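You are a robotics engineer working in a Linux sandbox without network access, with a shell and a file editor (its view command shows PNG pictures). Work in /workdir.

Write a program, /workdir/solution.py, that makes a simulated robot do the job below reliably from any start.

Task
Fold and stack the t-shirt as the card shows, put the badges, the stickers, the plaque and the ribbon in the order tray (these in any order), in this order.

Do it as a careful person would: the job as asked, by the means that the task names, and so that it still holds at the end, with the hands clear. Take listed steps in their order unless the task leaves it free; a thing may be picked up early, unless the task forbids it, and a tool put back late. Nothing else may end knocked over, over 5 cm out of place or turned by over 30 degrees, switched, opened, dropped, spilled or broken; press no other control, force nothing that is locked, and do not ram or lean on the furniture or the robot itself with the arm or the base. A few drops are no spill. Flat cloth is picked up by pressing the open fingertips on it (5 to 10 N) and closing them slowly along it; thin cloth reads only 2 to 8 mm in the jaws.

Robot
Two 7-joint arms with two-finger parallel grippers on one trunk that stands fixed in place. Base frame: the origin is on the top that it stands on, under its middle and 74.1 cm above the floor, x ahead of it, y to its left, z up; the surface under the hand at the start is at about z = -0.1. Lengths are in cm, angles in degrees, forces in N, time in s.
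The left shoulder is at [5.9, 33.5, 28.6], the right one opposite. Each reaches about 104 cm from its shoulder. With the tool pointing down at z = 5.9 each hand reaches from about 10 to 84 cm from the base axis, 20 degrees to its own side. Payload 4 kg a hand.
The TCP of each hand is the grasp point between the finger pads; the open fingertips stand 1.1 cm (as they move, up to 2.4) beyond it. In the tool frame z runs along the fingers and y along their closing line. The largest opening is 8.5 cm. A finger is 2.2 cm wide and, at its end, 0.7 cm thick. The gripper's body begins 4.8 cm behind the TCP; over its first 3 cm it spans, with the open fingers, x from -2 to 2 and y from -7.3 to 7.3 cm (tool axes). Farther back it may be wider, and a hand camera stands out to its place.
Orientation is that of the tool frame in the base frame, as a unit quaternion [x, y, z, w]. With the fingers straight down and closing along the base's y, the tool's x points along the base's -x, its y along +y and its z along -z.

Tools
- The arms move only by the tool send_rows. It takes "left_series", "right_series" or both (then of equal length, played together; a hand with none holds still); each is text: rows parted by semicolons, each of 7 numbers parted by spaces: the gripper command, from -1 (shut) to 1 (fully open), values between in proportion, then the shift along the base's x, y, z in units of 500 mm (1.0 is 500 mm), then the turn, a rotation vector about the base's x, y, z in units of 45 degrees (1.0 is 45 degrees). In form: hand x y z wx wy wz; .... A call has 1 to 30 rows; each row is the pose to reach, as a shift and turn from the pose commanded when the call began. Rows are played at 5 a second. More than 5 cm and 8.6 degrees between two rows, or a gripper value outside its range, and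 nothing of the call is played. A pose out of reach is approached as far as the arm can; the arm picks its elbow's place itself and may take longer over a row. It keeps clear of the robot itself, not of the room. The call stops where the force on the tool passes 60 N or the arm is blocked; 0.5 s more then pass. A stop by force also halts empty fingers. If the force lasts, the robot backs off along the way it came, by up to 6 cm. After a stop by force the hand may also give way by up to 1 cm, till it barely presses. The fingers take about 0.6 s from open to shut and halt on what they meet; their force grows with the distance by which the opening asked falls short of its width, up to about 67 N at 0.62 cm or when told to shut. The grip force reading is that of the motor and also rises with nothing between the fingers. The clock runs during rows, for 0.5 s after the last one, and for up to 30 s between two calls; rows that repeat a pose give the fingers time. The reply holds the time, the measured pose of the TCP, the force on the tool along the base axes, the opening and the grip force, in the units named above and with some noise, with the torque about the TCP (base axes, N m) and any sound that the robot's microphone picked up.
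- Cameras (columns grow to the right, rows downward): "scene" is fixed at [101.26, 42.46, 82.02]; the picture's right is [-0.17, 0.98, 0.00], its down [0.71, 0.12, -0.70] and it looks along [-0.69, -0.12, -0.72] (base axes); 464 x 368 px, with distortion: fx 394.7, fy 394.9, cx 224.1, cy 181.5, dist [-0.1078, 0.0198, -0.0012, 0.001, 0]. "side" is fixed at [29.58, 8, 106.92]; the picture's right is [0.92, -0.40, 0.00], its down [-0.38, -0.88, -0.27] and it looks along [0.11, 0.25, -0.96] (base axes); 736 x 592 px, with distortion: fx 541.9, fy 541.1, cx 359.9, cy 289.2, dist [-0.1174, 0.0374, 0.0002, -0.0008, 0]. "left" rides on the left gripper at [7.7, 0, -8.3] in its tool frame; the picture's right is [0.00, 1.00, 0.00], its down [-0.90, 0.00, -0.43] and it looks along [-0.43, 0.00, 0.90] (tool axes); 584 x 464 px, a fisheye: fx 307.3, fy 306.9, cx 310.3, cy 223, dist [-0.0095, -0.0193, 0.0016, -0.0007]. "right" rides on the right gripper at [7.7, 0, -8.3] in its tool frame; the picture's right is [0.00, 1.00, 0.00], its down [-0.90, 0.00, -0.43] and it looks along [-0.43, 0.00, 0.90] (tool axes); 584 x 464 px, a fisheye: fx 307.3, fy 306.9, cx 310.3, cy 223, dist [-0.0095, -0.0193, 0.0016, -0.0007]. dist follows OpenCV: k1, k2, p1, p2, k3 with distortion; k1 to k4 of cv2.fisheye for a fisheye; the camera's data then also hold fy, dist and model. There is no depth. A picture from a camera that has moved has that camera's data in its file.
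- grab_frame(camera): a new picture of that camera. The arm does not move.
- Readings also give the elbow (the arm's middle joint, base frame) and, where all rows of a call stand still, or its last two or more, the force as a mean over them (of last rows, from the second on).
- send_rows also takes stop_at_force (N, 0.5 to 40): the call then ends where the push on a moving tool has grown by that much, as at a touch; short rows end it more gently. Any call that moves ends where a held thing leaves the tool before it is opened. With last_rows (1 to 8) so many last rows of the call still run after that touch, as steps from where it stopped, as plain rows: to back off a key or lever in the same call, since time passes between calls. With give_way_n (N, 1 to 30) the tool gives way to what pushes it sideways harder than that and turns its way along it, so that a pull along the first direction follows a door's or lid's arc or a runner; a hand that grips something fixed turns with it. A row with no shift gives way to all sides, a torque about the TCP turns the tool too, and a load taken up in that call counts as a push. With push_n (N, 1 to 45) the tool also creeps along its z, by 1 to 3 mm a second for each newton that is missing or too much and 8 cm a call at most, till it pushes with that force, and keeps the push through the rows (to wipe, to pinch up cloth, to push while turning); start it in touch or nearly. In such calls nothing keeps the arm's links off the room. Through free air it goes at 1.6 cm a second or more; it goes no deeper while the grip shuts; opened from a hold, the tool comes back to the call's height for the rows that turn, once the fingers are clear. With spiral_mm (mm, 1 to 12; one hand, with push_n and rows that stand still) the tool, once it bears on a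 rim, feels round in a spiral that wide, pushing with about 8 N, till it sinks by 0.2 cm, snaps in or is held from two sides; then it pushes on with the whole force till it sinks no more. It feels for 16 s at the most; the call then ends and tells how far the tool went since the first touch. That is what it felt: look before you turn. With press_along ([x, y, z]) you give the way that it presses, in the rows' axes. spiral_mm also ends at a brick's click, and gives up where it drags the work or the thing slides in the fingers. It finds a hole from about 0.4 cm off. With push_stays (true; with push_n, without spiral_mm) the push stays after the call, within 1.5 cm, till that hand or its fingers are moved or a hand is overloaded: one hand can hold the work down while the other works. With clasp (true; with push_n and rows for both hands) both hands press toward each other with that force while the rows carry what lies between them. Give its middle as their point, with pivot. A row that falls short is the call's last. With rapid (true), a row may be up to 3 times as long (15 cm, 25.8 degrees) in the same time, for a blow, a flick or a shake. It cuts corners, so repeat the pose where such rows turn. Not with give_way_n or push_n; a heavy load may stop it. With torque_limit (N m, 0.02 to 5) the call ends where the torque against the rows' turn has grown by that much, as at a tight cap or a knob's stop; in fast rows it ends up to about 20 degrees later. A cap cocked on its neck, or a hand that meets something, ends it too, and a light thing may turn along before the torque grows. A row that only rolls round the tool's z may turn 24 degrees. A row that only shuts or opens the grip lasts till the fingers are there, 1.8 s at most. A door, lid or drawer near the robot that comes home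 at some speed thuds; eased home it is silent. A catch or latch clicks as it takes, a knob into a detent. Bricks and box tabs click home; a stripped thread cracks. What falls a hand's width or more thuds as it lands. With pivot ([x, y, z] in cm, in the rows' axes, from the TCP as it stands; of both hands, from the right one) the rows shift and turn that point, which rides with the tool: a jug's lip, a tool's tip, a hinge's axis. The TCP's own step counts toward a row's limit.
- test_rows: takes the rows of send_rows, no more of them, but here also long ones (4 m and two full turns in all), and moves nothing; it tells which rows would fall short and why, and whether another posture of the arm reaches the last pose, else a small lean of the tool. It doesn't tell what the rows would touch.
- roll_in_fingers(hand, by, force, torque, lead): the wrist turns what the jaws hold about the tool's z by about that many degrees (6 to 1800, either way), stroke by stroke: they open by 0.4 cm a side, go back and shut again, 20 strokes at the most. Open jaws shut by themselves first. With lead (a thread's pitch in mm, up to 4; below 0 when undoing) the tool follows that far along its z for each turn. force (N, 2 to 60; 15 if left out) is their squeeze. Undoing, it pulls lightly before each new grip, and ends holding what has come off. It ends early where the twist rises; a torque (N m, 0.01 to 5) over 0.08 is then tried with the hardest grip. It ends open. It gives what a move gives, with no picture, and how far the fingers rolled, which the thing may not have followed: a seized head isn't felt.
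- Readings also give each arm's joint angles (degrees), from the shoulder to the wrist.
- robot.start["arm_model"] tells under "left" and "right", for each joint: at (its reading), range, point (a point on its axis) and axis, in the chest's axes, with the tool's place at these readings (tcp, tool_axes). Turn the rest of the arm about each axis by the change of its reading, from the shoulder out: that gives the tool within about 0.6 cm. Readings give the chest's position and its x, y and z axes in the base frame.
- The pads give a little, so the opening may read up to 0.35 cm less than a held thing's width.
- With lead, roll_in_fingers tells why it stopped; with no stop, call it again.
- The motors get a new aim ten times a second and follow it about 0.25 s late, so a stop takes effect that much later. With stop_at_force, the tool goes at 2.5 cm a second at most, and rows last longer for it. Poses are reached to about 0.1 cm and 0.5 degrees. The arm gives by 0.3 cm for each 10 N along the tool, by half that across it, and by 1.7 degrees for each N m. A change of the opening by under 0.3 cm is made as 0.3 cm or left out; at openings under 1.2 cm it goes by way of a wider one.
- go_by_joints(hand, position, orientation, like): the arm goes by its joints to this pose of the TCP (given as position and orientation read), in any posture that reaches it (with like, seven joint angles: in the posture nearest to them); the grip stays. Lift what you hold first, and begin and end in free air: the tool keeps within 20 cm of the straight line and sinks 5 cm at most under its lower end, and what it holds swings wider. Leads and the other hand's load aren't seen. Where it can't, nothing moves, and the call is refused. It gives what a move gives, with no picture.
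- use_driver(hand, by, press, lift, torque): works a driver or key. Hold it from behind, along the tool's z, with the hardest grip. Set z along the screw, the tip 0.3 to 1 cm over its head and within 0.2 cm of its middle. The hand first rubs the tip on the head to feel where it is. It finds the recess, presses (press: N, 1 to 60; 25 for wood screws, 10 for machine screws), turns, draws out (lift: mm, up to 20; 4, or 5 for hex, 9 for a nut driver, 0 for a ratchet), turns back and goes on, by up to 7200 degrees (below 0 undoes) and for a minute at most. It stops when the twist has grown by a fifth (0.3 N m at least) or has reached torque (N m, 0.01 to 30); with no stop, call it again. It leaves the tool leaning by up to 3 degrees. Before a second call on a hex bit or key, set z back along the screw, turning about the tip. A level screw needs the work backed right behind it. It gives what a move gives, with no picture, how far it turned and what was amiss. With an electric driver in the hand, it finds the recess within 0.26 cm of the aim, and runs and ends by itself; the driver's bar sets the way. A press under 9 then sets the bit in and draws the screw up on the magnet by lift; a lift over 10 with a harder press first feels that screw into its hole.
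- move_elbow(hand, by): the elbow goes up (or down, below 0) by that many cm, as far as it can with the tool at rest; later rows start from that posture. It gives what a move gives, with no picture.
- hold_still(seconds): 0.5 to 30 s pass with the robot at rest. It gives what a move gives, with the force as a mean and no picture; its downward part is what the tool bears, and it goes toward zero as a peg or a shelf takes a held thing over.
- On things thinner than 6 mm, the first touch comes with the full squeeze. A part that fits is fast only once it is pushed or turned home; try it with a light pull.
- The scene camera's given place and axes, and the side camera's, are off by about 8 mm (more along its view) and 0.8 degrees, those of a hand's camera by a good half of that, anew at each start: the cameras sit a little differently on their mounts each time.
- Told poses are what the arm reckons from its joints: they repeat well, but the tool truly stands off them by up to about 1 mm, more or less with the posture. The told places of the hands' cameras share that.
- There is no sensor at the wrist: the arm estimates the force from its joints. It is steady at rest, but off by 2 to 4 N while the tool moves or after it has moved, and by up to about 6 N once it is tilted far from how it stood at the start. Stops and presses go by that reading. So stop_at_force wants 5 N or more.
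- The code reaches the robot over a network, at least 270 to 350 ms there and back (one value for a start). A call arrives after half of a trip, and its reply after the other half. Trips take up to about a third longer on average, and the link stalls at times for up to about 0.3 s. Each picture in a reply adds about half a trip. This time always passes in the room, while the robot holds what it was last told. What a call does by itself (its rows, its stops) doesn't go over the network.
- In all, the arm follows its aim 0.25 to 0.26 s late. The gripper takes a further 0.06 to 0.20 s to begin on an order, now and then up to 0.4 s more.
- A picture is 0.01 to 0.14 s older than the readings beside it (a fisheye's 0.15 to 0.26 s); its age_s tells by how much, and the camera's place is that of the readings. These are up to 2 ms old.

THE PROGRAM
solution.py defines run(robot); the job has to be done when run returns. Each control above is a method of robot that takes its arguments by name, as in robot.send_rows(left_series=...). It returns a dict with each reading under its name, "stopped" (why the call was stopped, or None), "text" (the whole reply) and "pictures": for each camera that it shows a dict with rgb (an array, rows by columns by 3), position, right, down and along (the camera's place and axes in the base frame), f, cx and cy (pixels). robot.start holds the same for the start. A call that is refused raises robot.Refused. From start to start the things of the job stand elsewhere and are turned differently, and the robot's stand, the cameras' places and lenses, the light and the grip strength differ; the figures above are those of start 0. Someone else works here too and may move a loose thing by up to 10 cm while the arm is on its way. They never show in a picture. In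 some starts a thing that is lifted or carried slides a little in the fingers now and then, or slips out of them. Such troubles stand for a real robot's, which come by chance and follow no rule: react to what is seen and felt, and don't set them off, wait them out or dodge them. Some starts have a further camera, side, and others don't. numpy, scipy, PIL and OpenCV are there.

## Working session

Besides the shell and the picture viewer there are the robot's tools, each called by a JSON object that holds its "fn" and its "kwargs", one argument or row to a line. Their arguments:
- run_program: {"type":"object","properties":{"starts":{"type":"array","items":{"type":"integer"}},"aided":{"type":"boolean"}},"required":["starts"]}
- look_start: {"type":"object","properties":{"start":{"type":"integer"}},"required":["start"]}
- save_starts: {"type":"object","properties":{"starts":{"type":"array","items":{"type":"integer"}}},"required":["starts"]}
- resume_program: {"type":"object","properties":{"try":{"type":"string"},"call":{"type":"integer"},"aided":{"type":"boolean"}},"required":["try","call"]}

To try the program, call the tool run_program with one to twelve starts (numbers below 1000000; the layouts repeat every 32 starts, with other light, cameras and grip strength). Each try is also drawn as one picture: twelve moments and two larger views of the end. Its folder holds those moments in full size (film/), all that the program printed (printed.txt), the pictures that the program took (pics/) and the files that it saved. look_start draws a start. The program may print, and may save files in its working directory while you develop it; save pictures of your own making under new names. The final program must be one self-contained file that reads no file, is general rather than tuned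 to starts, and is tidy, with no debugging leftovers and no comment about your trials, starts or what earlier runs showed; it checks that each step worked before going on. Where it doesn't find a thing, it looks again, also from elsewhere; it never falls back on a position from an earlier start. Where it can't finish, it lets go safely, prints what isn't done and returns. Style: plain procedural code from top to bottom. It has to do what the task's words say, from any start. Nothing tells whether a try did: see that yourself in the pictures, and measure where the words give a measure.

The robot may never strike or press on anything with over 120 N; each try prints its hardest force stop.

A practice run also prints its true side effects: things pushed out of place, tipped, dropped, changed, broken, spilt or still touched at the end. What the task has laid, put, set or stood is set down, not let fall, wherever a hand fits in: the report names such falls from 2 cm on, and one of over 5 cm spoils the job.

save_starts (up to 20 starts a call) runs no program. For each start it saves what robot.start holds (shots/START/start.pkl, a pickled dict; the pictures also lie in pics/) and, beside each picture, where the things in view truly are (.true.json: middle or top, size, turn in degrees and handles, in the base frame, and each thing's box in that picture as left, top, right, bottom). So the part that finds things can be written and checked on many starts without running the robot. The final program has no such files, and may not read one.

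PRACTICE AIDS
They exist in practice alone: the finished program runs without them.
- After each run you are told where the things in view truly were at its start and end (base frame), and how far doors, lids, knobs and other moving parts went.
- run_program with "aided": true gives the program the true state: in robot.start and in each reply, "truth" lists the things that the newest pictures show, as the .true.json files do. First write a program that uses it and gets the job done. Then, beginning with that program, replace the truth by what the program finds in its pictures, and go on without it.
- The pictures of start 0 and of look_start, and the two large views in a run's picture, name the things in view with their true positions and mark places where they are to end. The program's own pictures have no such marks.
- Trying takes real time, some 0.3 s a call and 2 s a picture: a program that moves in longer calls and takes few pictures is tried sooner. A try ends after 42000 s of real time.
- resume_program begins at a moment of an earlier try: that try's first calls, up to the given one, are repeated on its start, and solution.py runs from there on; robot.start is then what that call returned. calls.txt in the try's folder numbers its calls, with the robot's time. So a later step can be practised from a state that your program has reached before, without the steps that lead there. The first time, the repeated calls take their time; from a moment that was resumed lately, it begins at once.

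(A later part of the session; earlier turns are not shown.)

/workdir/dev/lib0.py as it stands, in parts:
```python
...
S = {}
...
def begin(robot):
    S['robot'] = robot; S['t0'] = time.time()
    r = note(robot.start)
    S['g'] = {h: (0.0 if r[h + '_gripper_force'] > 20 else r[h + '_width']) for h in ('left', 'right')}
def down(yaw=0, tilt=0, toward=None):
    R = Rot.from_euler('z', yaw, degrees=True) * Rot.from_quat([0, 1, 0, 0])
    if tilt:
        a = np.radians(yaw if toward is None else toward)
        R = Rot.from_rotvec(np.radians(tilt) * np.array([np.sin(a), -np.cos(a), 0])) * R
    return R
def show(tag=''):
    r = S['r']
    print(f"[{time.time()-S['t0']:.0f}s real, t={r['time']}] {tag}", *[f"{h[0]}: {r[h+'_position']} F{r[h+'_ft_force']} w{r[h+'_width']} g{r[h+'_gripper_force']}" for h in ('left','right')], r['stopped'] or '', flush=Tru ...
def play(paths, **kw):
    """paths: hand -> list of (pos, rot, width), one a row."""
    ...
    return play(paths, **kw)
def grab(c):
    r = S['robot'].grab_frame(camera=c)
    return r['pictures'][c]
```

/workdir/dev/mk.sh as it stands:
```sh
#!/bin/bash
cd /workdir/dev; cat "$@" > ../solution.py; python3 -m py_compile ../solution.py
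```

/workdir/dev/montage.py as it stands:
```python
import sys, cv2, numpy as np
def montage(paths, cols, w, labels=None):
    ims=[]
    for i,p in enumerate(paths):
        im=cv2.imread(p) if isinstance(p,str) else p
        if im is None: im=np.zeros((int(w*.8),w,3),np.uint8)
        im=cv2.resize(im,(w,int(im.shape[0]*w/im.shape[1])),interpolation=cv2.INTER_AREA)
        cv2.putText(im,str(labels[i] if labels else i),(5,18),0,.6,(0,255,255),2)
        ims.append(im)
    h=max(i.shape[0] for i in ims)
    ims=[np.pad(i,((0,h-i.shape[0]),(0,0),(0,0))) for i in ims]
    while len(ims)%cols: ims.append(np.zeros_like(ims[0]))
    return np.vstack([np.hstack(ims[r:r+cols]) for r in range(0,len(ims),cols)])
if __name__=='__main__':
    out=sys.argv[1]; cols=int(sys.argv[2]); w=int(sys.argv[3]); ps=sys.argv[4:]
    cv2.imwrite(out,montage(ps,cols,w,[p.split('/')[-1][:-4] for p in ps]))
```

```bash
cd /workdir/dev; python3 - <<'E'
s=open('lib0.py').read()
a=s.index('def go('); b=s.index('def grab(')
new='''BASE = {'left': np.array([6, 33., 28.55]), 'right': np.array([6, -33., 28.55])}
def joints(h, p, R):
    M = R.as_matrix(); w = np.asarray(p, float) - 30.95 * M[:, 2] - BASE[h]
    b = np.arctan2(w[1], w[0]); r = np.hypot(w[0], w[1]); d = np.hypot(r, w[2])
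    c = (d * d - 42.08 ** 2 - 31.44 ** 2) / (2 * 42.08 * 31.44)
    j4 = np.arccos(np.clip(c, -1, 1)); j2 = np.arctan2(r, w[2]) - np.arctan2(31.44 * np.sin(j4), 42.08 + 31.44 * np.cos(j4))
    N = Rot.from_euler('ZY', [b, j2 + j4]).as_matrix().T @ M @ np.diag([-1, -1, 1])
    j6 = np.arccos(np.clip(N[2, 2], -1, 1)); j5 = np.arctan2(N[1, 2], N[0, 2]); j7 = np.arctan2(N[2, 1], -N[2, 0])
    return np.degrees([b, j2, 0, j4, j5, j6, j7]), d
def split(R):
    z = R.apply([0, 0, 1]); ax = np.cross([0, 0, -1], z); n = np.linalg.norm(ax)
    t = ax / max(n, 1e-9) * np.arctan2(n, -z[2])
    x = (Rot.from_rotvec(-t) * R).apply([-1, 0, 0])
    return np.degrees(np.arctan2(x[1], x[0])), t
def unwrapped(h, p, R):
    yaw, t = split(R); q, _ = joints(h, p, R)
    ref = q[0] + 180 - q[6] - q[4] * np.cos(np.radians(q[5]))
    return ref + (yaw - ref + 180) % 360 - 180, t
def go(step=4.0, turn=7.5, hold=0, short=False, **kw):
    """left=/right= list of waypoints (pos, rot, width) with None = keep."""
    ways = {h: kw.pop(h) for h in ('left', 'right') if h in kw}
    ways = {h: (w if isinstance(w, list) else [w]) for h, w in ways.items()}
    cur = {h: (*S[h], S['g'][h]) for h in ways}
    paths = {h: [] for h in ways}
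    for i in range(max(map(len, ways.values()))):
        nxt = {}; par = {}; n = 1
        for h in ways:
            w = ways[h][i] if i < len(ways[h]) else (None,) * 3
            w = tuple(w) + (None,) * (3 - len(w))
            nxt[h] = tuple(c if v is None else v for c, v in zip(cur[h], w))
            nxt[h] = (np.array(nxt[h][0], float),) + nxt[h][1:]
            y0, t0 = unwrapped(h, *cur[h][:2]); y1, t1 = unwrapped(h, *nxt[h][:2])
            if short: y1 = y0 + (y1 - y0 + 180) % 360 - 180
            par[h] = y0, t0, y1, t1
            n = max(n, int(np.ceil(max(np.linalg.norm(nxt[h][0] - cur[h][0]) / step, np.hypot(y1 - y0, np.degrees(np.linalg.norm(t1 - t0))) / turn))))
        while True:
            new = {}
            for h in ways:
                y0, t0, y1, t1 = par[h]
                new[h] = [(cur[h][0] + t * (nxt[h][0] - cur[h][0]), Rot.from_rotvec(t0 + t * (t1 - t0)) * down(y0 + t * (y1 - y0)), cur[h][2] + t * (nxt[h][2] - cur[h][2])) for t in np.arange(1, n + 1) / n]
            if all(np.degrees((a[1] * b[1].inv()).magnitude()) < turn * 1.1 for h in ways for a, b in zip([cur[h]] + new[h], new[h])): break
            n += 1
        for h in ways: paths[h] += new[h]
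        cur = nxt
    for h in ways: paths[h] += [paths[h][-1]] * hold
    return play(paths, **kw)
def eye(at, frm, yaw=None):
    """Pose with the camera at frm, looking at at, its picture's top toward -yaw."""
    at = np.array(at, float); frm = np.array(frm, float); a = (at - frm) / np.linalg.norm(at - frm)
    f = np.array([np.cos(np.radians(yaw)), np.sin(np.radians(yaw)), 0]) if yaw is not None else np.array([0, 0, -1.])
    d = f - a * (f @ a); d /= np.linalg.norm(d)
    C = np.array([[0, 1, 0], [-.9027, 0, -.4302], [-.4302, 0, .9027]]).T
    R = Rot.from_matrix(np.array([np.cross(d, a), d, a]).T @ C.T)
    return frm - R.apply([7.7, 0, -8.3]), R
'''
open('lib0.py','w').write(s[:a]+new+s[b:])
E
python3 - <<'E'
exec(open('/workdir/dev/lib0.py').read())
np.set_printoptions(precision=1,suppress=True)
print(joints('right',[37.05, 6.72, 24.18],down(0)), unwrapped('right',np.array([37.05, 6.72, 24.18]),down(0)))
print(joints('left',[45.82, -3.99, 37.25],down(0)), unwrapped('left',np.array([45.82, -3.99, 37.25]),down(0)))
for y in (90,180,270): print(joints('right',[37.05, -20, 24.18],down(y)), unwrapped('right',np.array([37.05, -20, 24.18]),down(y,30,y+40)))
c=np.array([29.1,-14.9,2])
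for h,frm,yaw in [('right',c+[0,0,32],120),('right',c+[20,0,24],180),('right',c+[0,-20,24],90),('left',c+[0,20,24],-90),('left',c+[-14,14,24],0)]:
    p,R=eye(c,frm,yaw); print(h,p,R.apply([0,0,1]),joints(h,p,R))
E
```

```text
(array([  52. ,   29.4,    0. ,   79.3,    0. ,   71.3, -128. ]), np.float64(56.99366017374213)) (np.float64(360.0), array([0., 0., 0.]))
(array([-42.9,  33.5,   0. ,  48.1,   0. ,  98.4, 137.1]), np.float64(67.27566424792846)) (np.float64(0.0), array([0., 0., 0.]))
(array([ 22.7,   8.3,   0. , 110.3,   0. ,  61.4, 112.7]), np.float64(42.89054557825069)) (np.float64(90.0), array([0.4, 0.3, 0. ]))
(array([ 22.7,   8.3,   0. , 110.3,   0. ,  61.4,  22.7]), np.float64(42.89054557825069)) (np.float64(180.0), array([-0.3,  0.4,  0. ]))
(array([ 22.7,   8.3,   0. , 110.3,   0. ,  61.4, -67.3]), np.float64(42.89054557825069)) (np.float64(270.0), array([-0.4, -0.3, -0. ]))
right [ 27.4 -12.   23.2] [ 0.2 -0.4 -0.9] (array([ 65.6,  14. ,   0. , 111.5, -21.7,  71.3, 135.7]), np.float64(42.281621413523034))
right [ 39.6 -14.9  19.9] [-0.2  0.  -1. ] (array([23.7, 25.8,  0. , 96. ,  6. , 71.4, 21.1]), np.float64(49.82316690756007))
right [ 29.1 -25.4  19.9] [ 0.   0.2 -1. ] (array([ -0.1,  -0.7,   0. , 132. ,  18.8,  50.2,  77.6]), np.float64(31.42196653421958))
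left [29.1 -4.4 19.9] [ 0.  -0.2 -1. ] (array([ -52.2,   17.3,    0. ,  109.6,  -13. ,   42.4, -133.4]), np.float64(43.27585074390852))
left [23. -5. 19.] [ 0.  -0.5 -0.9] (array([-54. ,  10.5,   0. , 129.9, -50.8,  21.1, 170.8]), np.float64(32.58810738823074))
```

```bash
cd /workdir/dev; cat > e2.py <<'E'
def run(robot):
    begin(robot); print(time.ctime())
    T = {t['name']: t for t in robot.start['truth']}
    c = np.array(T['green t-shirt']['centre']); c[2] = 2
    P = np.array(T['folded green t-shirt']['centre']); P[2] = 3
    go(left=([30, 30, 35], down(180)))
    for h, at, frm, yaw in [('right', c, c + [0, 0, 36], 120), ('right', c, c + [20, 0, 24], 180), ('right', c, c + [5, -20, 24], 100),
                            ('right', P, P + [0, 0, 32], 135), ('right', P, P + [14, 14, 20], 225), ('right', P, P + [14, -14, 20], 135)]:
        go(**{h: eye(at, frm, yaw)}, hold=2); grab(h); show(); print(S['r'][h + '_joint angles'])
    for h, at, frm, yaw in [('left', c, c + [0, 20, 24], -90), ('left', c, c + [15, 15, 22], -135), ('left', c, c + [0, 0, 52], -135)]:
        go(**{h: eye(at, frm, yaw)}, hold=2); grab(h); show(); print(S['r'][h + '_joint angles'])
    print(time.ctime())
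E
./mk.sh lib0.py e2.py
```

```text
(no output)
```

{"fn": "run_program", "kwargs": {
  "starts": [1,5,14,30,7,20],
  "aided": true
}}

```text
start 1: the program ran to its end; ended at 42 s after 19 calls; force stops 0; side effects: none; picture: runs/005_start1/film.png
truly, at the start (base frame, cm): green t-shirt middle [29.1, -14.9, 3.2], its own corners (two of the hem, then the upper outer ends) [[26.0, -22.2, 0.1], [28.5, -15.4, 0.1], [40.1, -14.8, 0.1], [19.8, -16.5, 0.1]], the middle of its top edge [34.8, -8.4, 0.5], 21% lying open; badges middle [42.7, -36.7, 1.5], turned 37.0 degrees; order tray top [61.4, -33.7, 0.4], turned -43.0 degrees; stickers middle [48.5, -40.5, 1.7], turned -39.0 degrees; plaque middle [52.6, -46.8, 1.1], turned 67.0 degrees; ribbon middle [59.6, -53.2, 1.3], turned -172.0 degrees; folded green t-shirt middle [33.5, -53.8, 3.0]; folded green t-shirt middle [33.3, -53.0, 1.0]; order tray middle [61.4, -33.7, 1.5], turned -43.0 degrees
truly, at the end (base frame, cm): green t-shirt middle [29.1, -14.9, 3.2], its own corners (two of the hem, then the upper outer ends) [[26.0, -22.2, 0.1], [28.5, -15.4, 0.1], [40.1, -14.8, 0.1], [19.8, -16.5, 0.1]], the middle of its top edge [34.8, -8.4, 0.5], 21% lying open; badges middle [42.7, -36.7, 1.5], turned 37.0 degrees; order tray top [61.4, -33.7, 0.4], turned -43.0 degrees; stickers middle [48.5, -40.5, 1.7], turned -39.0 degrees; plaque middle [52.6, -46.8, 1.1], turned 67.0 degrees; ribbon middle [59.6, -53.2, 1.3], turned -172.0 degrees; folded green t-shirt middle [33.5, -53.8, 3.0]; folded green t-shirt middle [33.3, -53.0, 1.0]; order tray middle [61.4, -33.7, 1.5], turned -43.0 degrees
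Mon Jan  4 05:03:58 2027
[10s real, t=10.2]  l: [29.91, 28.32, 35.19] F[-9.5, -40.3, 3.5] w8.4 g0.1 r: [27.38, -11.95, 27.26] F[-0.4, -1.8, 1.8] w8.53 g0.0 
[55.2, 11.3, -12.2, 106.7, 22.7, 79.2, -135.0]
[14s real, t=14.1]  l: [29.91, 28.33, 35.19] F[-10.0, -39.6, 3.8] w8.4 g0.0 r: [39.62, -14.93, 19.85] F[-2.2, -1.6, 3.1] w8.53 g0.1 
[13.2, 26.8, -15.1, 95.8, 0.3, 70.8, -27.6]
[18s real, t=18.1]  l: [29.9, 28.34, 35.19] F[-9.8, -39.4, 3.9] w8.4 g0.1 r: [32.09, -25.52, 19.99] F[-0.3, -0.1, 3.8] w8.53 g0.1 
[1.7, 7.3, 2.5, 123.4, -17.5, 56.8, -69.1]
[21s real, t=21.5]  l: [29.86, 28.35, 35.2] F[-10.3, -39.1, 4.0] w8.43 g0.1 r: [30.85, -50.57, 24.2] F[0.1, -3.0, 3.2] w8.53 g0.1 
[-9.6, -12.8, 14.6, 136.5, 22.0, 33.4, -36.7]
[26s real, t=25.9]  l: [29.86, 28.36, 35.2] F[-10.0, -39.1, 3.4] w8.43 g0.0 r: [40.28, -46.06, 17.69] F[0.1, -2.2, 3.2] w8.53 g0.1 
[-6.1, 24.6, 2.8, 104.7, 16.1, 63.3, 44.9]
[31s real, t=30.4]  l: [29.86, 28.36, 35.2] F[-10.7, -39.0, 3.3] w8.43 g0.1 r: [40.18, -59.95, 17.61] F[-2.4, -0.1, 0.6] w8.53 g0.2 
[-27.6, 38.8, 21.1, 80.7, -12.6, 82.2, 5.6]
[35s real, t=34.8]  l: [29.21, -2.76, 19.59] F[-1.5, 0.1, 0.0] w8.53 g0.0 r: [40.18, -59.94, 17.66] F[-2.3, -0.3, 0.6] w8.53 g0.1 
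[50.7, 13.9, -2.2, 116.2, -9.5, 34.5, -138.6]
[38s real, t=38.0]  l: [37.09, -6.93, 18.59] F[-0.4, 0.3, 0.8] w8.53 g0.0 r: [40.19, -59.93, 17.66] F[-2.5, -0.3, 0.8] w8.53 g0.0 
[32.9, 34.2, -12.6, 86.5, -13.3, 61.0, -82.2]
[42s real, t=41.5]  l: [27.88, -16.17, 40.42] F[-0.2, 0.6, 1.2] w8.53 g0.0 r: [40.18, -59.94, 17.65] F[-2.5, -0.2, 0.8] w8.53 g0.0 
[78.9, 43.0, 12.1, 28.4, 11.6, 117.3, -109.5]
Mon Jan  4 05:04:40 2027

start 5: the program ran to its end; ended at 41 s after 19 calls; force stops 0; side effects: none; picture: runs/005_start5/film.png
truly, at the start (base frame, cm): green t-shirt middle [29.4, -12.2, 2.9], its own corners (two of the hem, then the upper outer ends) [[23.9, -18.0, -0.1], [28.6, -12.4, -0.1], [39.7, -16.0, -0.1], [20.1, -10.4, -0.1]], the middle of its top edge [37.0, -8.1, 0.3], 20% lying open; badges middle [41.5, -31.2, 1.2], turned 153.0 degrees; order tray top [64.1, -31.4, 0.1], turned -44.0 degrees; stickers middle [45.6, -38.9, 1.4], turned -37.0 degrees; plaque middle [51.0, -44.6, 0.7], turned 4.0 degrees; ribbon middle [48.8, -56.7, 1.0], turned -144.0 degrees; folded green t-shirt middle [31.0, -50.7, 2.7]; folded green t-shirt middle [31.0, -49.9, 0.7]; order tray middle [64.1, -31.4, 1.2], turned -44.0 degrees
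truly, at the end (base frame, cm): green t-shirt middle [29.4, -12.2, 2.9], its own corners (two of the hem, then the upper outer ends) [[23.9, -18.0, -0.1], [28.6, -12.4, -0.1], [39.7, -16.0, -0.1], [20.1, -10.4, -0.1]], the middle of its top edge [37.0, -8.1, 0.3], 20% lying open; badges middle [41.5, -31.2, 1.2], turned 153.0 degrees; order tray top [64.1, -31.4, 0.1], turned -44.0 degrees; stickers middle [45.6, -38.9, 1.4], turned -37.0 degrees; plaque middle [51.0, -44.6, 0.7], turned 4.0 degrees; ribbon middle [48.8, -56.7, 1.0], turned -144.0 degrees; folded green t-shirt middle [31.0, -50.7, 2.7]; folded green t-shirt middle [31.0, -49.9, 0.7]; order tray middle [64.1, -31.4, 1.2], turned -44.0 degrees
Mon Jan  4 05:04:03 2027
[9s real, t=10.1]  l: [29.98, 29.96, 34.99] F[1.0, -0.1, 0.3] w8.52 g0.0 r: [27.64, -9.28, 27.13] F[-1.1, -1.9, -0.3] w8.52 g0.1 
[74.3, 14.2, 9.5, 103.0, 18.8, 78.9, -131.1]
[13s real, t=13.8]  l: [29.98, 29.96, 34.99] F[1.1, 0.0, 0.5] w8.52 g0.1 r: [39.97, -12.18, 19.91] F[0.4, -1.3, -0.1] w8.52 g0.1 
[25.2, 27.5, -1.6, 93.1, -6.1, 72.1, -24.2]
[16s real, t=17.7]  l: [30.0, 29.95, 34.98] F[0.9, 0.0, 0.3] w8.52 g0.1 r: [32.35, -22.79, 20.02] F[0.9, -0.3, 0.8] w8.52 g0.1 
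[18.0, 7.8, 15.1, 123.1, -20.2, 56.6, -71.2]
[19s real, t=20.9]  l: [30.0, 29.96, 34.98] F[1.0, -0.1, 0.3] w8.52 g0.0 r: [28.63, -47.51, 24.15] F[-0.2, -1.4, -0.5] w8.52 g0.1 
[9.1, -19.7, 20.7, 140.0, 32.3, 40.9, -54.7]
[23s real, t=25.2]  l: [30.0, 29.95, 34.98] F[1.0, -0.1, 0.3] w8.52 g0.0 r: [37.91, -42.97, 17.76] F[-1.3, -0.8, 0.6] w8.52 g0.1 
[10.6, 22.1, 19.6, 110.0, 9.4, 60.9, 47.9]
[27s real, t=29.5]  l: [30.0, 29.96, 34.98] F[1.1, 0.1, 0.3] w8.52 g0.1 r: [37.95, -56.86, 17.67] F[0.4, 0.0, 1.8] w8.52 g0.1 
[-14.9, 37.3, 39.0, 89.6, -20.5, 80.7, 13.7]
[31s real, t=33.7]  l: [29.45, -1.66, 19.88] F[0.2, 1.8, -1.7] w8.52 g0.0 r: [37.96, -56.84, 17.68] F[0.6, 0.2, 2.2] w8.52 g0.1 
[53.7, 15.0, 6.0, 113.2, -16.6, 42.3, -126.7]
[35s real, t=36.7]  l: [37.32, -4.27, 18.53] F[0.9, 0.5, 0.3] w8.52 g0.0 r: [37.96, -56.84, 17.68] F[0.5, 0.1, 1.9] w8.52 g0.1 
[35.0, 32.0, -4.9, 89.7, -18.3, 61.8, -75.2]
[38s real, t=40.7]  l: [27.38, -14.15, 42.29] F[1.3, 1.6, -1.7] w8.52 g0.0 r: [37.95, -56.84, 17.68] F[0.5, 0.2, 2.1] w8.52 g0.0 
[86.8, 41.2, 33.0, 32.1, 2.3, 117.3, -103.4]
Mon Jan  4 05:04:41 2027

start 14: the program ran to its end; ended at 44 s after 19 calls; force stops 0; side effects: none; picture: runs/005_start14/film.png
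truly, at the start (base frame, cm): green t-shirt middle [26.5, -11.5, 3.1], its own corners (two of the hem, then the upper outer ends) [[20.1, -16.2, 0.1], [25.7, -11.5, 0.1], [36.0, -17.1, 0.1], [17.7, -8.0, 0.1]], the middle of its top edge [34.8, -8.8, 0.5], 21% lying open; badges middle [40.8, -38.3, 1.3], turned 35.0 degrees; order tray top [57.0, -26.9, 0.4], turned -49.0 degrees; stickers middle [51.8, -43.7, 1.6], turned -27.0 degrees; plaque middle [54.4, -52.8, 1.0], turned 60.0 degrees; ribbon middle [48.1, -64.6, 1.4], turned -158.0 degrees; folded green t-shirt middle [31.5, -53.8, 3.0]; folded green t-shirt middle [31.4, -53.0, 1.0]; order tray middle [57.0, -26.9, 1.5], turned -49.0 degrees
truly, at the end (base frame, cm): green t-shirt middle [26.5, -11.5, 3.1], its own corners (two of the hem, then the upper outer ends) [[20.1, -16.2, 0.1], [25.7, -11.5, 0.1], [36.0, -17.1, 0.1], [17.7, -8.0, 0.1]], the middle of its top edge [34.8, -8.8, 0.5], 21% lying open; badges middle [40.8, -38.3, 1.3], turned 35.0 degrees; order tray top [57.0, -26.9, 0.4], turned -49.0 degrees; stickers middle [51.8, -43.7, 1.6], turned -27.0 degrees; plaque middle [54.4, -52.8, 1.0], turned 60.0 degrees; ribbon middle [48.1, -64.6, 1.4], turned -158.0 degrees; folded green t-shirt middle [31.5, -53.8, 3.0]; folded green t-shirt middle [31.4, -53.0, 1.0]; order tray middle [57.0, -26.9, 1.5], turned -49.0 degrees
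Mon Jan  4 05:04:01 2027
[9s real, t=10.2]  l: [29.86, 29.74, 34.94] F[-1.5, -9.1, -2.1] w8.51 g0.1 r: [24.75, -8.57, 27.14] F[1.1, -4.0, 1.2] w8.51 g0.0 
[76.4, 13.6, 6.5, 103.6, 17.9, 80.3, -135.7]
[13s real, t=14.0]  l: [29.85, 29.76, 34.97] F[-2.0, -8.6, -1.9] w8.51 g0.1 r: [37.13, -11.52, 19.89] F[0.7, -0.3, 0.6] w8.51 g0.1 
[21.8, 25.5, -9.8, 97.2, -3.5, 69.9, -29.7]
[17s real, t=18.0]  l: [29.85, 29.75, 34.97] F[-2.2, -8.2, -1.9] w8.51 g0.0 r: [29.38, -22.11, 20.03] F[0.5, 0.2, 0.8] w8.51 g0.1 
[12.8, 4.0, 6.5, 127.2, -18.9, 54.7, -74.8]
[21s real, t=21.3]  l: [29.85, 29.75, 34.97] F[-2.2, -8.1, -1.8] w8.51 g0.0 r: [29.03, -50.59, 24.2] F[0.5, -1.5, 0.4] w8.51 g0.1 
[-1.3, -16.4, 22.1, 138.0, 26.1, 36.0, -39.4]
[25s real, t=25.8]  l: [29.85, 29.77, 34.98] F[-2.4, -7.8, -1.6] w8.51 g0.2 r: [38.29, -46.05, 17.66] F[-0.4, -1.3, 0.5] w8.51 g0.1 
[3.8, 22.6, 17.0, 108.9, 10.7, 60.2, 51.1]
[29s real, t=30.1]  l: [29.85, 29.77, 34.99] F[-2.6, -7.1, -1.7] w8.51 g0.0 r: [38.35, -60.02, 17.69] F[-0.7, 0.7, 0.4] w8.51 g0.1 
[-20.5, 39.6, 35.1, 83.8, -18.7, 83.1, 13.6]
[33s real, t=34.6]  l: [26.63, -0.79, 19.83] F[1.2, 1.1, -0.5] w8.51 g0.0 r: [38.36, -60.01, 17.7] F[-0.6, 0.9, 0.4] w8.51 g0.0 
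[49.0, 11.3, -4.4, 118.7, -10.5, 37.0, -136.5]
[37s real, t=37.7]  l: [34.5, -3.52, 18.6] F[0.0, 0.8, -0.5] w8.51 g0.0 r: [38.37, -60.01, 17.7] F[-0.6, 0.7, 0.3] w8.51 g0.0 
[31.8, 29.5, -11.5, 94.9, -15.5, 58.4, -78.2]
[41s real, t=43.0]  l: [23.97, -13.72, 43.15] F[-0.4, 0.5, -1.1] w8.51 g0.1 r: [38.36, -60.01, 17.7] F[-0.6, 0.7, 0.4] w8.51 g0.1 
[91.1, 38.7, 29.2, 35.4, 7.5, 117.2, -107.8]
Mon Jan  4 05:04:43 2027

start 30: the program ran to its end; ended at 42 s after 19 calls; force stops 0; side effects: none; picture: runs/005_start30/film.png
truly, at the start (base frame, cm): green t-shirt middle [33.3, -19.9, 2.5], its own corners (two of the hem, then the upper outer ends) [[28.2, -26.0, -0.6], [32.6, -20.1, -0.6], [43.9, -23.0, -0.6], [23.9, -18.6, -0.6]], the middle of its top edge [40.7, -15.3, -0.2], 20% lying open; badges middle [42.7, -37.6, 0.7], turned -172.0 degrees; order tray top [65.0, -34.2, -0.3], turned -71.0 degrees; stickers middle [48.2, -46.4, 0.9], turned 53.0 degrees; plaque middle [54.1, -50.7, 0.3], turned 50.0 degrees; ribbon middle [60.1, -54.6, 0.6], turned 92.0 degrees; folded green t-shirt middle [33.3, -56.6, 2.3]; folded green t-shirt middle [33.1, -55.7, 0.3]; order tray middle [65.0, -34.2, 0.7], turned -71.0 degrees
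truly, at the end (base frame, cm): green t-shirt middle [33.3, -19.9, 2.5], its own corners (two of the hem, then the upper outer ends) [[28.2, -26.0, -0.6], [32.6, -20.1, -0.6], [43.9, -23.0, -0.6], [23.9, -18.6, -0.6]], the middle of its top edge [40.7, -15.3, -0.2], 20% lying open; badges middle [42.7, -37.6, 0.7], turned -172.0 degrees; order tray top [65.0, -34.2, -0.3], turned -71.0 degrees; stickers middle [48.2, -46.4, 0.9], turned 53.0 degrees; plaque middle [54.1, -50.7, 0.3], turned 50.0 degrees; ribbon middle [60.1, -54.6, 0.6], turned 92.0 degrees; folded green t-shirt middle [33.3, -56.6, 2.3]; folded green t-shirt middle [33.1, -55.7, 0.3]; order tray middle [65.0, -34.2, 0.7], turned -71.0 degrees
Mon Jan  4 05:04:01 2027
[9s real, t=10.2]  l: [30.01, 29.97, 35.02] F[0.5, -1.3, -0.1] w8.53 g0.0 r: [31.6, -16.97, 27.17] F[-0.9, -1.6, -1.6] w8.53 g0.0 
[42.0, 8.9, -15.0, 110.0, 25.5, 75.5, -126.9]
[13s real, t=14.2]  l: [30.01, 29.97, 35.02] F[0.6, -1.2, -0.1] w8.53 g0.1 r: [43.79, -19.95, 19.84] F[-0.3, -0.7, -1.0] w8.53 g0.1 
[2.5, 30.1, -20.4, 91.2, 5.0, 73.6, -23.3]
[17s real, t=18.2]  l: [30.01, 29.97, 35.02] F[0.5, -1.4, 0.0] w8.53 g0.1 r: [36.24, -30.5, 20.09] F[0.9, -1.4, 0.7] w8.53 g0.0 
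[-10.7, 12.8, -2.0, 116.1, -14.9, 60.0, -63.4]
[21s real, t=21.8]  l: [30.01, 29.97, 35.02] F[0.5, -1.3, 0.1] w8.53 g0.2 r: [30.74, -53.29, 24.15] F[-0.4, 0.2, -0.5] w8.53 g0.0 
[-22.0, -10.0, 11.2, 134.5, 13.6, 31.2, -21.6]
[25s real, t=26.3]  l: [30.01, 29.97, 35.02] F[0.5, -1.4, 0.1] w8.53 g0.0 r: [40.02, -48.71, 17.69] F[0.2, -1.6, -0.5] w8.53 g0.1 
[-15.0, 25.1, -4.1, 104.0, 19.4, 63.5, 45.4]
[29s real, t=30.7]  l: [30.01, 29.98, 35.02] F[0.7, -1.3, 0.0] w8.53 g0.0 r: [40.0, -62.69, 17.66] F[1.4, -1.5, -1.1] w8.53 g0.1 
[-34.7, 40.5, 13.3, 76.1, -8.2, 84.0, 3.5]
[33s real, t=35.1]  l: [33.26, -9.44, 19.86] F[0.4, 0.2, -0.5] w8.53 g0.1 r: [40.0, -62.7, 17.67] F[1.5, -1.4, -1.2] w8.53 g0.0 
[59.6, 24.7, 11.1, 98.3, -18.8, 47.5, -128.6]
[36s real, t=38.3]  l: [41.28, -11.88, 18.49] F[0.3, 0.1, 0.5] w8.53 g0.1 r: [40.0, -62.69, 17.67] F[1.6, -1.5, -1.3] w8.53 g0.1 
[40.7, 41.5, -2.4, 71.5, -18.0, 68.9, -80.5]
[40s real, t=41.6]  l: [33.46, -19.56, 37.01] F[0.0, 0.2, 0.2] w8.53 g0.0 r: [40.01, -62.68, 17.67] F[1.4, -1.4, -1.3] w8.53 g0.1 
[71.5, 51.4, 16.9, 15.8, 0.8, 117.7, -104.8]
Mon Jan  4 05:04:41 2027

start 7: the program ran to its end; ended at 42 s after 19 calls; force stops 0; side effects: none; picture: runs/005_start7/film.png
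truly, at the start (base frame, cm): green t-shirt middle [25.5, -11.7, 2.9], its own corners (two of the hem, then the upper outer ends) [[20.2, -17.5, -0.1], [24.8, -11.9, -0.1], [35.9, -15.2, -0.2], [16.2, -10.0, -0.2]], the middle of its top edge [33.1, -7.4, 0.2], 21% lying open; badges middle [35.8, -33.5, 1.1], turned 44.0 degrees; order tray top [52.6, -26.4, 0.1], turned -24.0 degrees; stickers middle [42.6, -39.3, 1.2], turned -34.0 degrees; plaque middle [46.1, -45.0, 0.8], turned 40.0 degrees; ribbon middle [44.5, -58.1, 1.0], turned 173.0 degrees; folded green t-shirt middle [29.3, -52.4, 2.7]; folded green t-shirt middle [29.3, -51.5, 0.7]; order tray middle [52.6, -26.4, 1.1], turned -24.0 degrees
truly, at the end (base frame, cm): green t-shirt middle [25.5, -11.7, 2.9], its own corners (two of the hem, then the upper outer ends) [[20.2, -17.5, -0.1], [24.8, -11.9, -0.1], [35.9, -15.2, -0.2], [16.2, -10.0, -0.2]], the middle of its top edge [33.1, -7.4, 0.2], 21% lying open; badges middle [35.8, -33.5, 1.1], turned 44.0 degrees; order tray top [52.6, -26.4, 0.1], turned -24.0 degrees; stickers middle [42.6, -39.3, 1.2], turned -34.0 degrees; plaque middle [46.1, -45.0, 0.8], turned 40.0 degrees; ribbon middle [44.5, -58.1, 1.0], turned 173.0 degrees; folded green t-shirt middle [29.3, -52.4, 2.7]; folded green t-shirt middle [29.3, -51.5, 0.7]; order tray middle [52.6, -26.4, 1.1], turned -24.0 degrees
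Mon Jan  4 05:04:02 2027
[8s real, t=10.2]  l: [29.98, 30.01, 34.94] F[-0.3, -0.9, -1.8] w8.53 g0.0 r: [23.77, -8.72, 27.15] F[0.3, -3.0, -0.6] w8.53 g0.1 
[53.9, 14.7, -23.1, 103.6, 22.7, 83.1, -144.0]
[12s real, t=14.1]  l: [29.98, 29.99, 34.94] F[-0.3, -1.0, -1.8] w8.53 g0.1 r: [36.03, -11.71, 19.97] F[-1.2, -1.0, 1.4] w8.53 g0.1 
[9.8, 26.7, -28.0, 98.6, 4.0, 69.3, -38.4]
[16s real, t=18.1]  l: [29.98, 30.0, 34.94] F[-0.2, -0.9, -1.7] w8.53 g0.1 r: [28.42, -22.33, 19.94] F[-0.8, 1.9, 0.7] w8.53 g0.1 
[-3.8, 3.2, -11.0, 128.3, -17.6, 53.8, -76.5]
[19s real, t=21.4]  l: [29.98, 30.0, 34.95] F[-0.2, -0.8, -1.8] w8.53 g0.2 r: [26.94, -49.11, 24.21] F[-0.4, -0.7, -0.8] w8.53 g0.1 
[-15.0, -19.3, 10.1, 140.0, 20.1, 36.7, -33.6]
[23s real, t=25.9]  l: [29.98, 30.0, 34.94] F[-0.3, -0.9, -1.8] w8.53 g0.0 r: [36.27, -44.54, 17.7] F[-1.4, -0.8, 0.9] w8.53 g0.1 
[-6.3, 19.9, 1.0, 112.3, 16.6, 60.7, 42.6]
[27s real, t=30.3]  l: [29.98, 30.0, 34.94] F[-0.2, -0.9, -1.9] w8.53 g0.1 r: [36.23, -58.48, 17.7] F[-1.2, 0.9, 1.0] w8.53 g0.0 
[-28.2, 34.3, 20.9, 89.3, -11.0, 78.3, 6.9]
[31s real, t=34.6]  l: [25.51, -1.28, 19.9] F[0.1, -1.9, 0.0] w8.53 g0.1 r: [36.23, -58.48, 17.71] F[-1.2, 0.9, 0.9] w8.53 g0.0 
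[54.1, 11.9, 1.1, 117.3, -14.1, 40.3, -132.8]
[34s real, t=37.9]  l: [33.48, -3.66, 18.58] F[-1.4, -1.6, -2.2] w8.53 g0.0 r: [36.24, -58.48, 17.71] F[-1.2, 0.9, 0.9] w8.53 g0.1 
[36.6, 28.0, -5.6, 96.9, -19.2, 57.7, -76.0]
[38s real, t=41.6]  l: [23.51, -13.68, 42.35] F[1.9, -1.1, -3.5] w8.53 g0.0 r: [36.23, -58.48, 17.7] F[-1.1, 0.9, 0.8] w8.53 g0.0 
[92.3, 39.7, 35.9, 35.7, 1.0, 117.7, -106.5]
Mon Jan  4 05:04:40 2027

start 20: the program ran to its end; ended at 42 s after 19 calls; force stops 0; side effects: none; picture: runs/005_start20/film.png
truly, at the start (base frame, cm): green t-shirt middle [32.0, -17.9, 2.7], its own corners (two of the hem, then the upper outer ends) [[25.9, -22.9, -0.4], [31.2, -18.0, -0.4], [41.8, -23.0, -0.4], [23.0, -14.9, -0.4]], the middle of its top edge [40.1, -14.8, 0.0], 21% lying open; badges middle [45.6, -35.7, 0.9], turned 42.0 degrees; order tray top [59.0, -27.1, -0.1], turned -35.0 degrees; stickers middle [51.5, -39.9, 1.0], turned -39.0 degrees; plaque middle [57.8, -46.5, 0.5], turned 44.0 degrees; ribbon middle [65.4, -52.1, 0.7], turned 51.0 degrees; folded green t-shirt middle [41.5, -56.8, 2.5]; folded green t-shirt middle [41.4, -55.9, 0.5]; order tray middle [59.0, -27.1, 1.0], turned -35.0 degrees
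truly, at the end (base frame, cm): green t-shirt middle [32.0, -17.9, 2.7], its own corners (two of the hem, then the upper outer ends) [[25.9, -22.9, -0.4], [31.2, -18.0, -0.4], [41.8, -23.0, -0.4], [23.0, -14.9, -0.4]], the middle of its top edge [40.1, -14.8, 0.0], 21% lying open; badges middle [45.6, -35.7, 0.9], turned 42.0 degrees; order tray top [59.0, -27.1, -0.1], turned -35.0 degrees; stickers middle [51.5, -39.9, 1.0], turned -39.0 degrees; plaque middle [57.8, -46.5, 0.5], turned 44.0 degrees; ribbon middle [65.4, -52.1, 0.7], turned 51.0 degrees; folded green t-shirt middle [41.5, -56.8, 2.5]; folded green t-shirt middle [41.4, -55.9, 0.5]; order tray middle [59.0, -27.1, 1.0], turned -35.0 degrees
Mon Jan  4 05:04:00 2027
[9s real, t=10.2]  l: [29.94, 29.98, 35.0] F[2.8, 1.5, 0.2] w8.52 g0.1 r: [30.24, -14.95, 27.14] F[1.2, -0.2, -1.0] w8.52 g0.1 
[41.0, 10.6, -21.0, 108.5, 25.6, 77.5, -131.4]
[12s real, t=13.9]  l: [29.94, 29.97, 35.01] F[2.8, 1.4, 0.2] w8.52 g0.0 r: [42.56, -17.96, 19.85] F[-2.9, -1.4, -0.2] w8.52 g0.0 
[2.2, 30.3, -24.9, 92.1, 6.3, 73.1, -27.9]
[16s real, t=17.9]  l: [29.94, 29.97, 35.0] F[2.7, 1.4, 0.4] w8.52 g0.2 r: [34.95, -28.44, 20.02] F[0.4, 0.2, 0.7] w8.52 g0.1 
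[-11.5, 11.3, -6.8, 118.4, -14.6, 58.5, -67.2]
[20s real, t=21.4]  l: [29.94, 29.96, 35.01] F[2.7, 1.5, 0.3] w8.52 g0.0 r: [39.0, -53.51, 24.19] F[0.6, 2.1, -1.6] w8.52 g0.1 
[-22.2, 0.7, 3.4, 125.4, 16.2, 30.5, -31.7]
[24s real, t=25.9]  l: [29.94, 29.97, 35.01] F[2.8, 1.5, 0.4] w8.52 g0.0 r: [48.31, -48.96, 17.72] F[-0.1, 0.1, -0.6] w8.52 g0.0 
[-20.3, 35.3, -16.5, 87.3, 25.4, 73.0, 40.3]
[28s real, t=30.3]  l: [29.94, 29.96, 35.01] F[2.8, 1.4, 0.3] w8.52 g0.1 r: [48.35, -62.91, 17.72] F[-1.7, 0.8, 1.2] w8.52 g0.1 
[-36.9, 49.5, 0.1, 57.2, -2.6, 92.7, -7.7]
[32s real, t=34.7]  l: [32.04, -7.45, 19.82] F[3.2, 0.4, -0.2] w8.52 g0.1 r: [48.35, -62.9, 17.73] F[-1.6, 0.9, 1.1] w8.52 g0.0 
[49.2, 22.3, -3.1, 101.9, -10.4, 44.9, -135.4]
[35s real, t=37.9]  l: [40.01, -9.84, 18.61] F[2.4, -0.9, -0.6] w8.52 g0.0 r: [48.36, -62.9, 17.73] F[-1.6, 0.7, 1.3] w8.52 g0.1 
[32.2, 39.6, -15.9, 76.9, -9.5, 65.0, -85.5]
[38s real, t=41.0]  l: [31.54, -18.28, 38.46] F[2.6, -0.1, -0.9] w8.52 g0.0 r: [48.36, -62.9, 17.73] F[-1.7, 0.5, 1.2] w8.52 g0.0 
[73.3, 48.0, 9.5, 20.7, 9.9, 117.4, -107.4]
Mon Jan  4 05:04:39 2027
```

```bash
cd /workdir; ls runs; for d in runs/*; do [ -f $d/printed.txt ] && (echo $d; grep 2027 $d/printed.txt); done
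```

```text
002_start1
004_start1
005_start1
005_start14
005_start20
005_start30
005_start5
005_start7
runs/004_start1
runs/005_start1
Mon Jan  4 05:03:58 2027
Mon Jan  4 05:04:40 2027
runs/005_start14
Mon Jan  4 05:04:01 2027
Mon Jan  4 05:04:43 2027
runs/005_start20
Mon Jan  4 05:04:00 2027
Mon Jan  4 05:04:39 2027
runs/005_start30
Mon Jan  4 05:04:01 2027
Mon Jan  4 05:04:41 2027
runs/005_start5
Mon Jan  4 05:04:03 2027
Mon Jan  4 05:04:41 2027
runs/005_start7
Mon Jan  4 05:04:02 2027
Mon Jan  4 05:04:40 2027
```

```bash
cd /workdir/dev; ls ../runs/005_start1/pics/*.png; python3 montage.py a.png 3 584 $(ls ../runs/005_start1/pics/*.png | tail -9); python3 montage.py b.png 2 464 ../runs/005_start1/film/0[23]*.png
```

```text
../runs/005_start1/pics/000_left.png
../runs/005_start1/pics/000_right.png
../runs/005_start1/pics/000_scene.png
../runs/005_start1/pics/000_side.png
../runs/005_start1/pics/004_right.png
../runs/005_start1/pics/007_right.png
../runs/005_start1/pics/010_right.png
../runs/005_start1/pics/012_right.png
../runs/005_start1/pics/015_right.png
../runs/005_start1/pics/017_right.png
../runs/005_start1/pics/020_left.png
../runs/005_start1/pics/022_left.png
../runs/005_start1/pics/025_left.png
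```

View /workdir/dev/a.png

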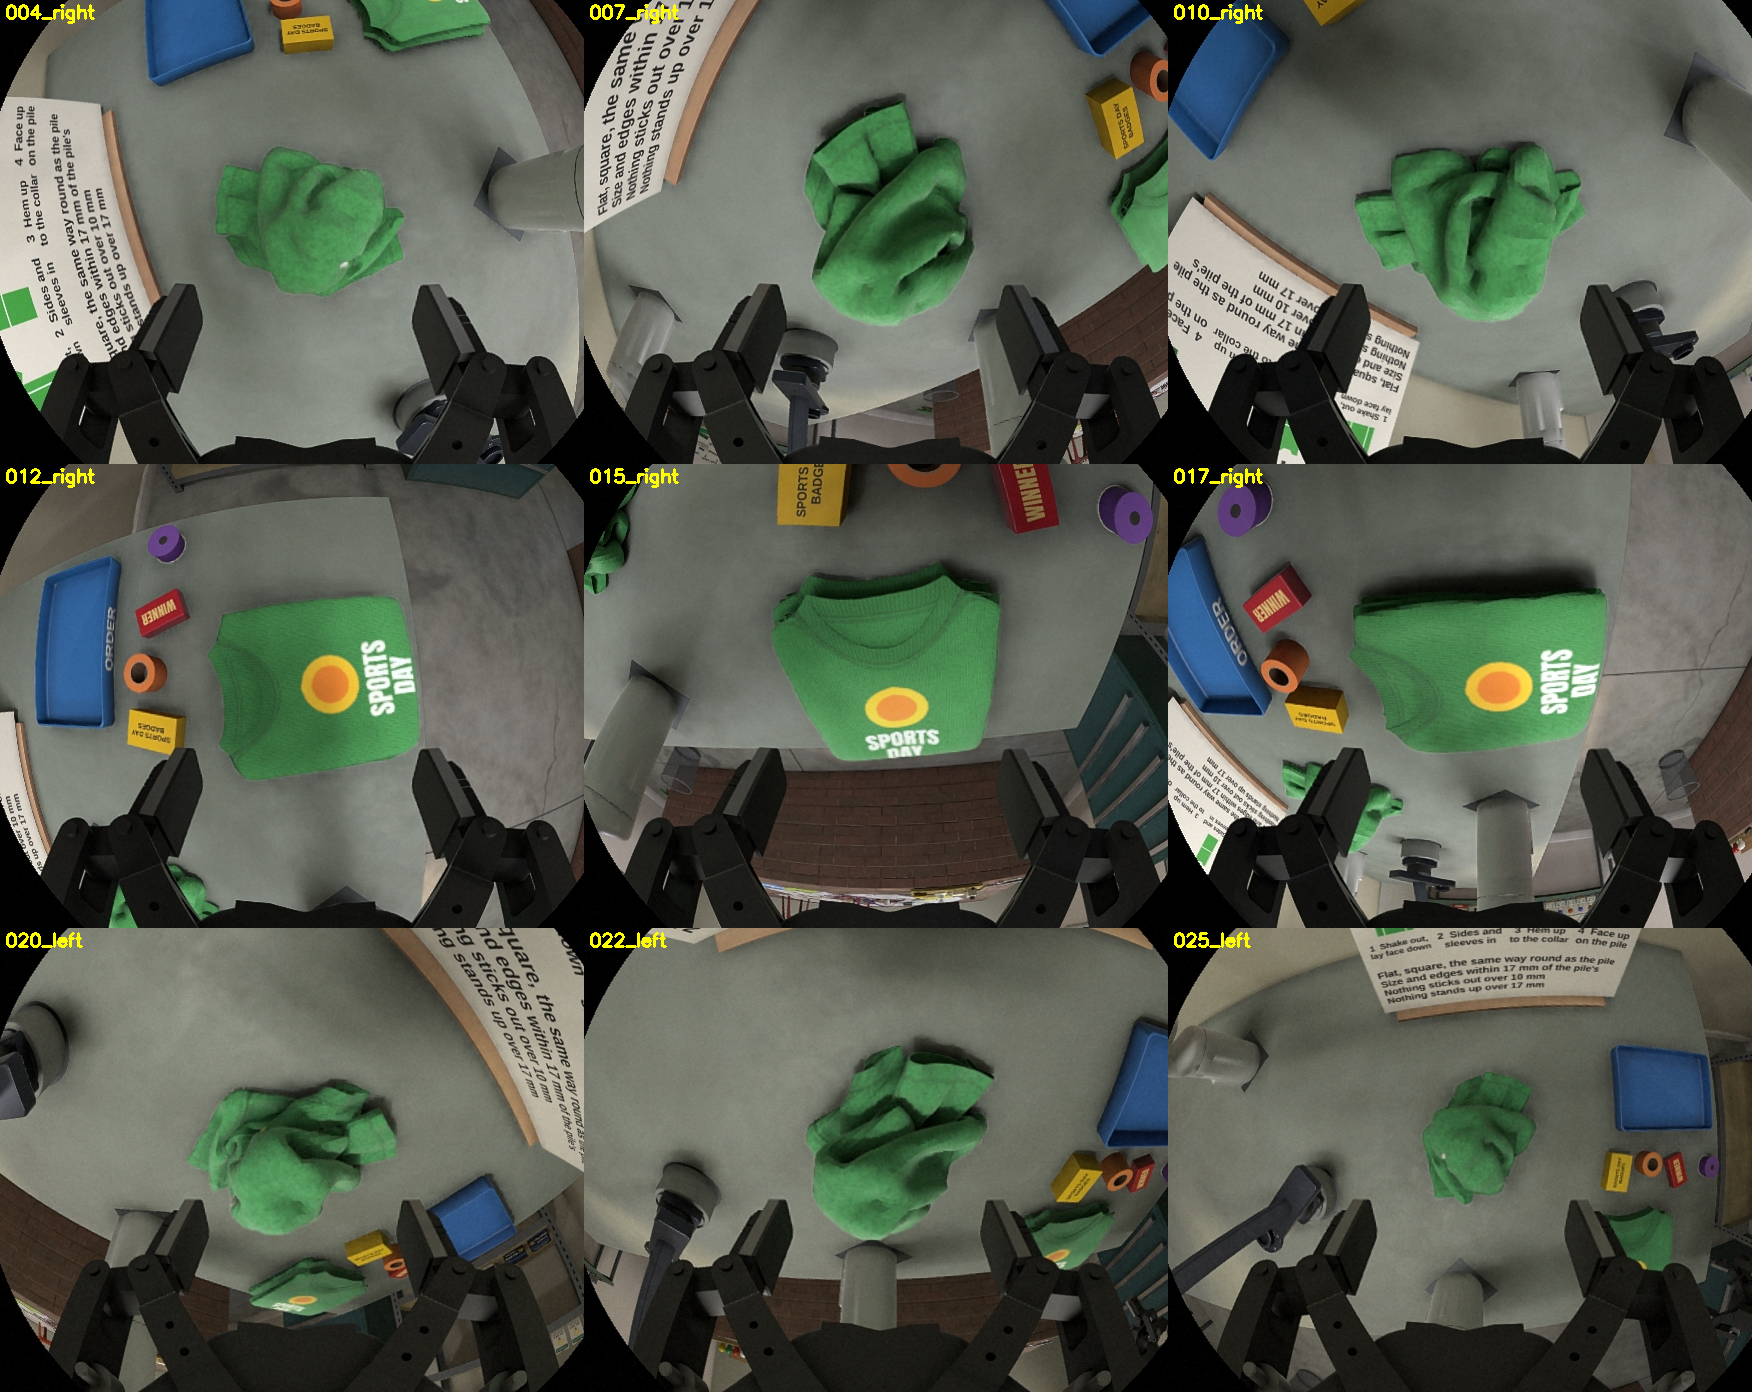

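View /workdir/dev/b.png

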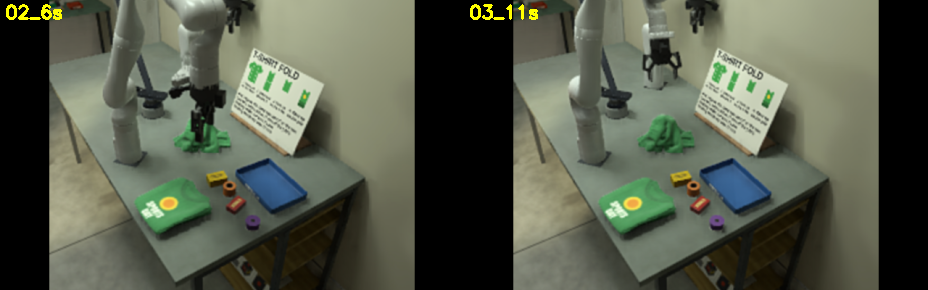

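```bash
cd /workdir/dev; cat >> lib0.py <<'E'
import re, sys, builtins
NUM = int(re.findall(r'start(\d+)', os.getcwd())[-1]) if 'start' in os.getcwd() else 0
LOG = open('log.txt', 'w')
def print(*a, **k):
    k.pop('flush', None); builtins.print(*a, file=LOG, flush=True, **k)
def unit(v): return np.asarray(v, float) / np.linalg.norm(v)
def ang(v): return np.degrees(np.arctan2(v[1], v[0]))
def vec(a): return np.array([np.cos(np.radians(a)), np.sin(np.radians(a)), 0])
def tee(r=None):
    r = r or S['r']
    for t in r.get('truth', []):
        if t['name'] == 'green t-shirt': return t
def say(tag, cam='scene'):
    r = S['robot'].grab_frame(camera=cam); t = tee(r)
    show(tag)
    if t: print('   ', t['own_corners'], 'neck', t['neck'], 'open', t['lies_open'], 'top', t['top_z'])
    return t
def pinch(hands, force=7, rows=6, wait=3, to=0):
    ws = {h: S['g'][h] for h in hands}
    r = play({h: [(*S[h], ws[h])] * wait + [(*S[h], to + (ws[h] - to) * (1 - k / rows)) for k in range(1, rows + 1)] + [(*S[h], to)] for h in hands}, push_n=force)
    show('pinch'); return r
def bestyaw(h, p, a):
    """closing line along angle a: yaw of the two that suits the wrist"""
    return min((a + 90, a - 90), key=lambda y: abs(joints(h, p, down(y))[0][6]))
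E
cat > e3.py <<'E'
def run(robot):
    begin(robot)
    k = NUM // 32
    T = {t['name']: t for t in robot.start['truth']}
    z0 = T['badges']['foot_top_z'][0]
    t = tee(); c = np.array(t['centre']); oc = np.array(t['own_corners'])
    A, B = oc[2], oc[3]
    inset = [2, 2, 1, 1, 0, 0][k]; radial = k % 2
    w = 4
    pa = A + unit([-1, .5, 0]) * inset; pb = B + unit([1, 0, 0]) * inset * .5
    aa = 0 if radial else 90
    ya, yb = 180 if not radial else 90, -180 if not radial else -90
    if not radial: yb = -10; ya = 180
    pa[2] = pb[2] = z0 + 3.2
    up = np.array([0, 0, 14.])
    go(right=[([44, -45, 32], down(ya)), (pa + up, down(ya), w)], left=[([25, 5, 35], down(yb)), (pb + up, down(yb), w)], step=4.8)
    show('over'); print(S['r']['left_joint angles'], S['r']['right_joint angles'])
    grab('left'); grab('right')
    go(right=(pa,), left=(pb,), step=3); show('down')
    pinch(['left', 'right']); grab('left'); grab('right')
    m = np.array([28, -12, 46.]); d = vec(131)
    go(left=[(pb + [0, 0, 15],), (m + d * 19, down(yb - 54 if yb != -10 else yb, 0))], right=[(pa + [0, 0, 15],), (m - d * 19, down(ya - 54 if ya == 180 else ya, 0))], step=3.5, hold=2, short=True)
    say('up'); grab('side'); grab('left'); grab('right')
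E
./mk.sh lib0.py e3.py
```

```text
(no output)
```

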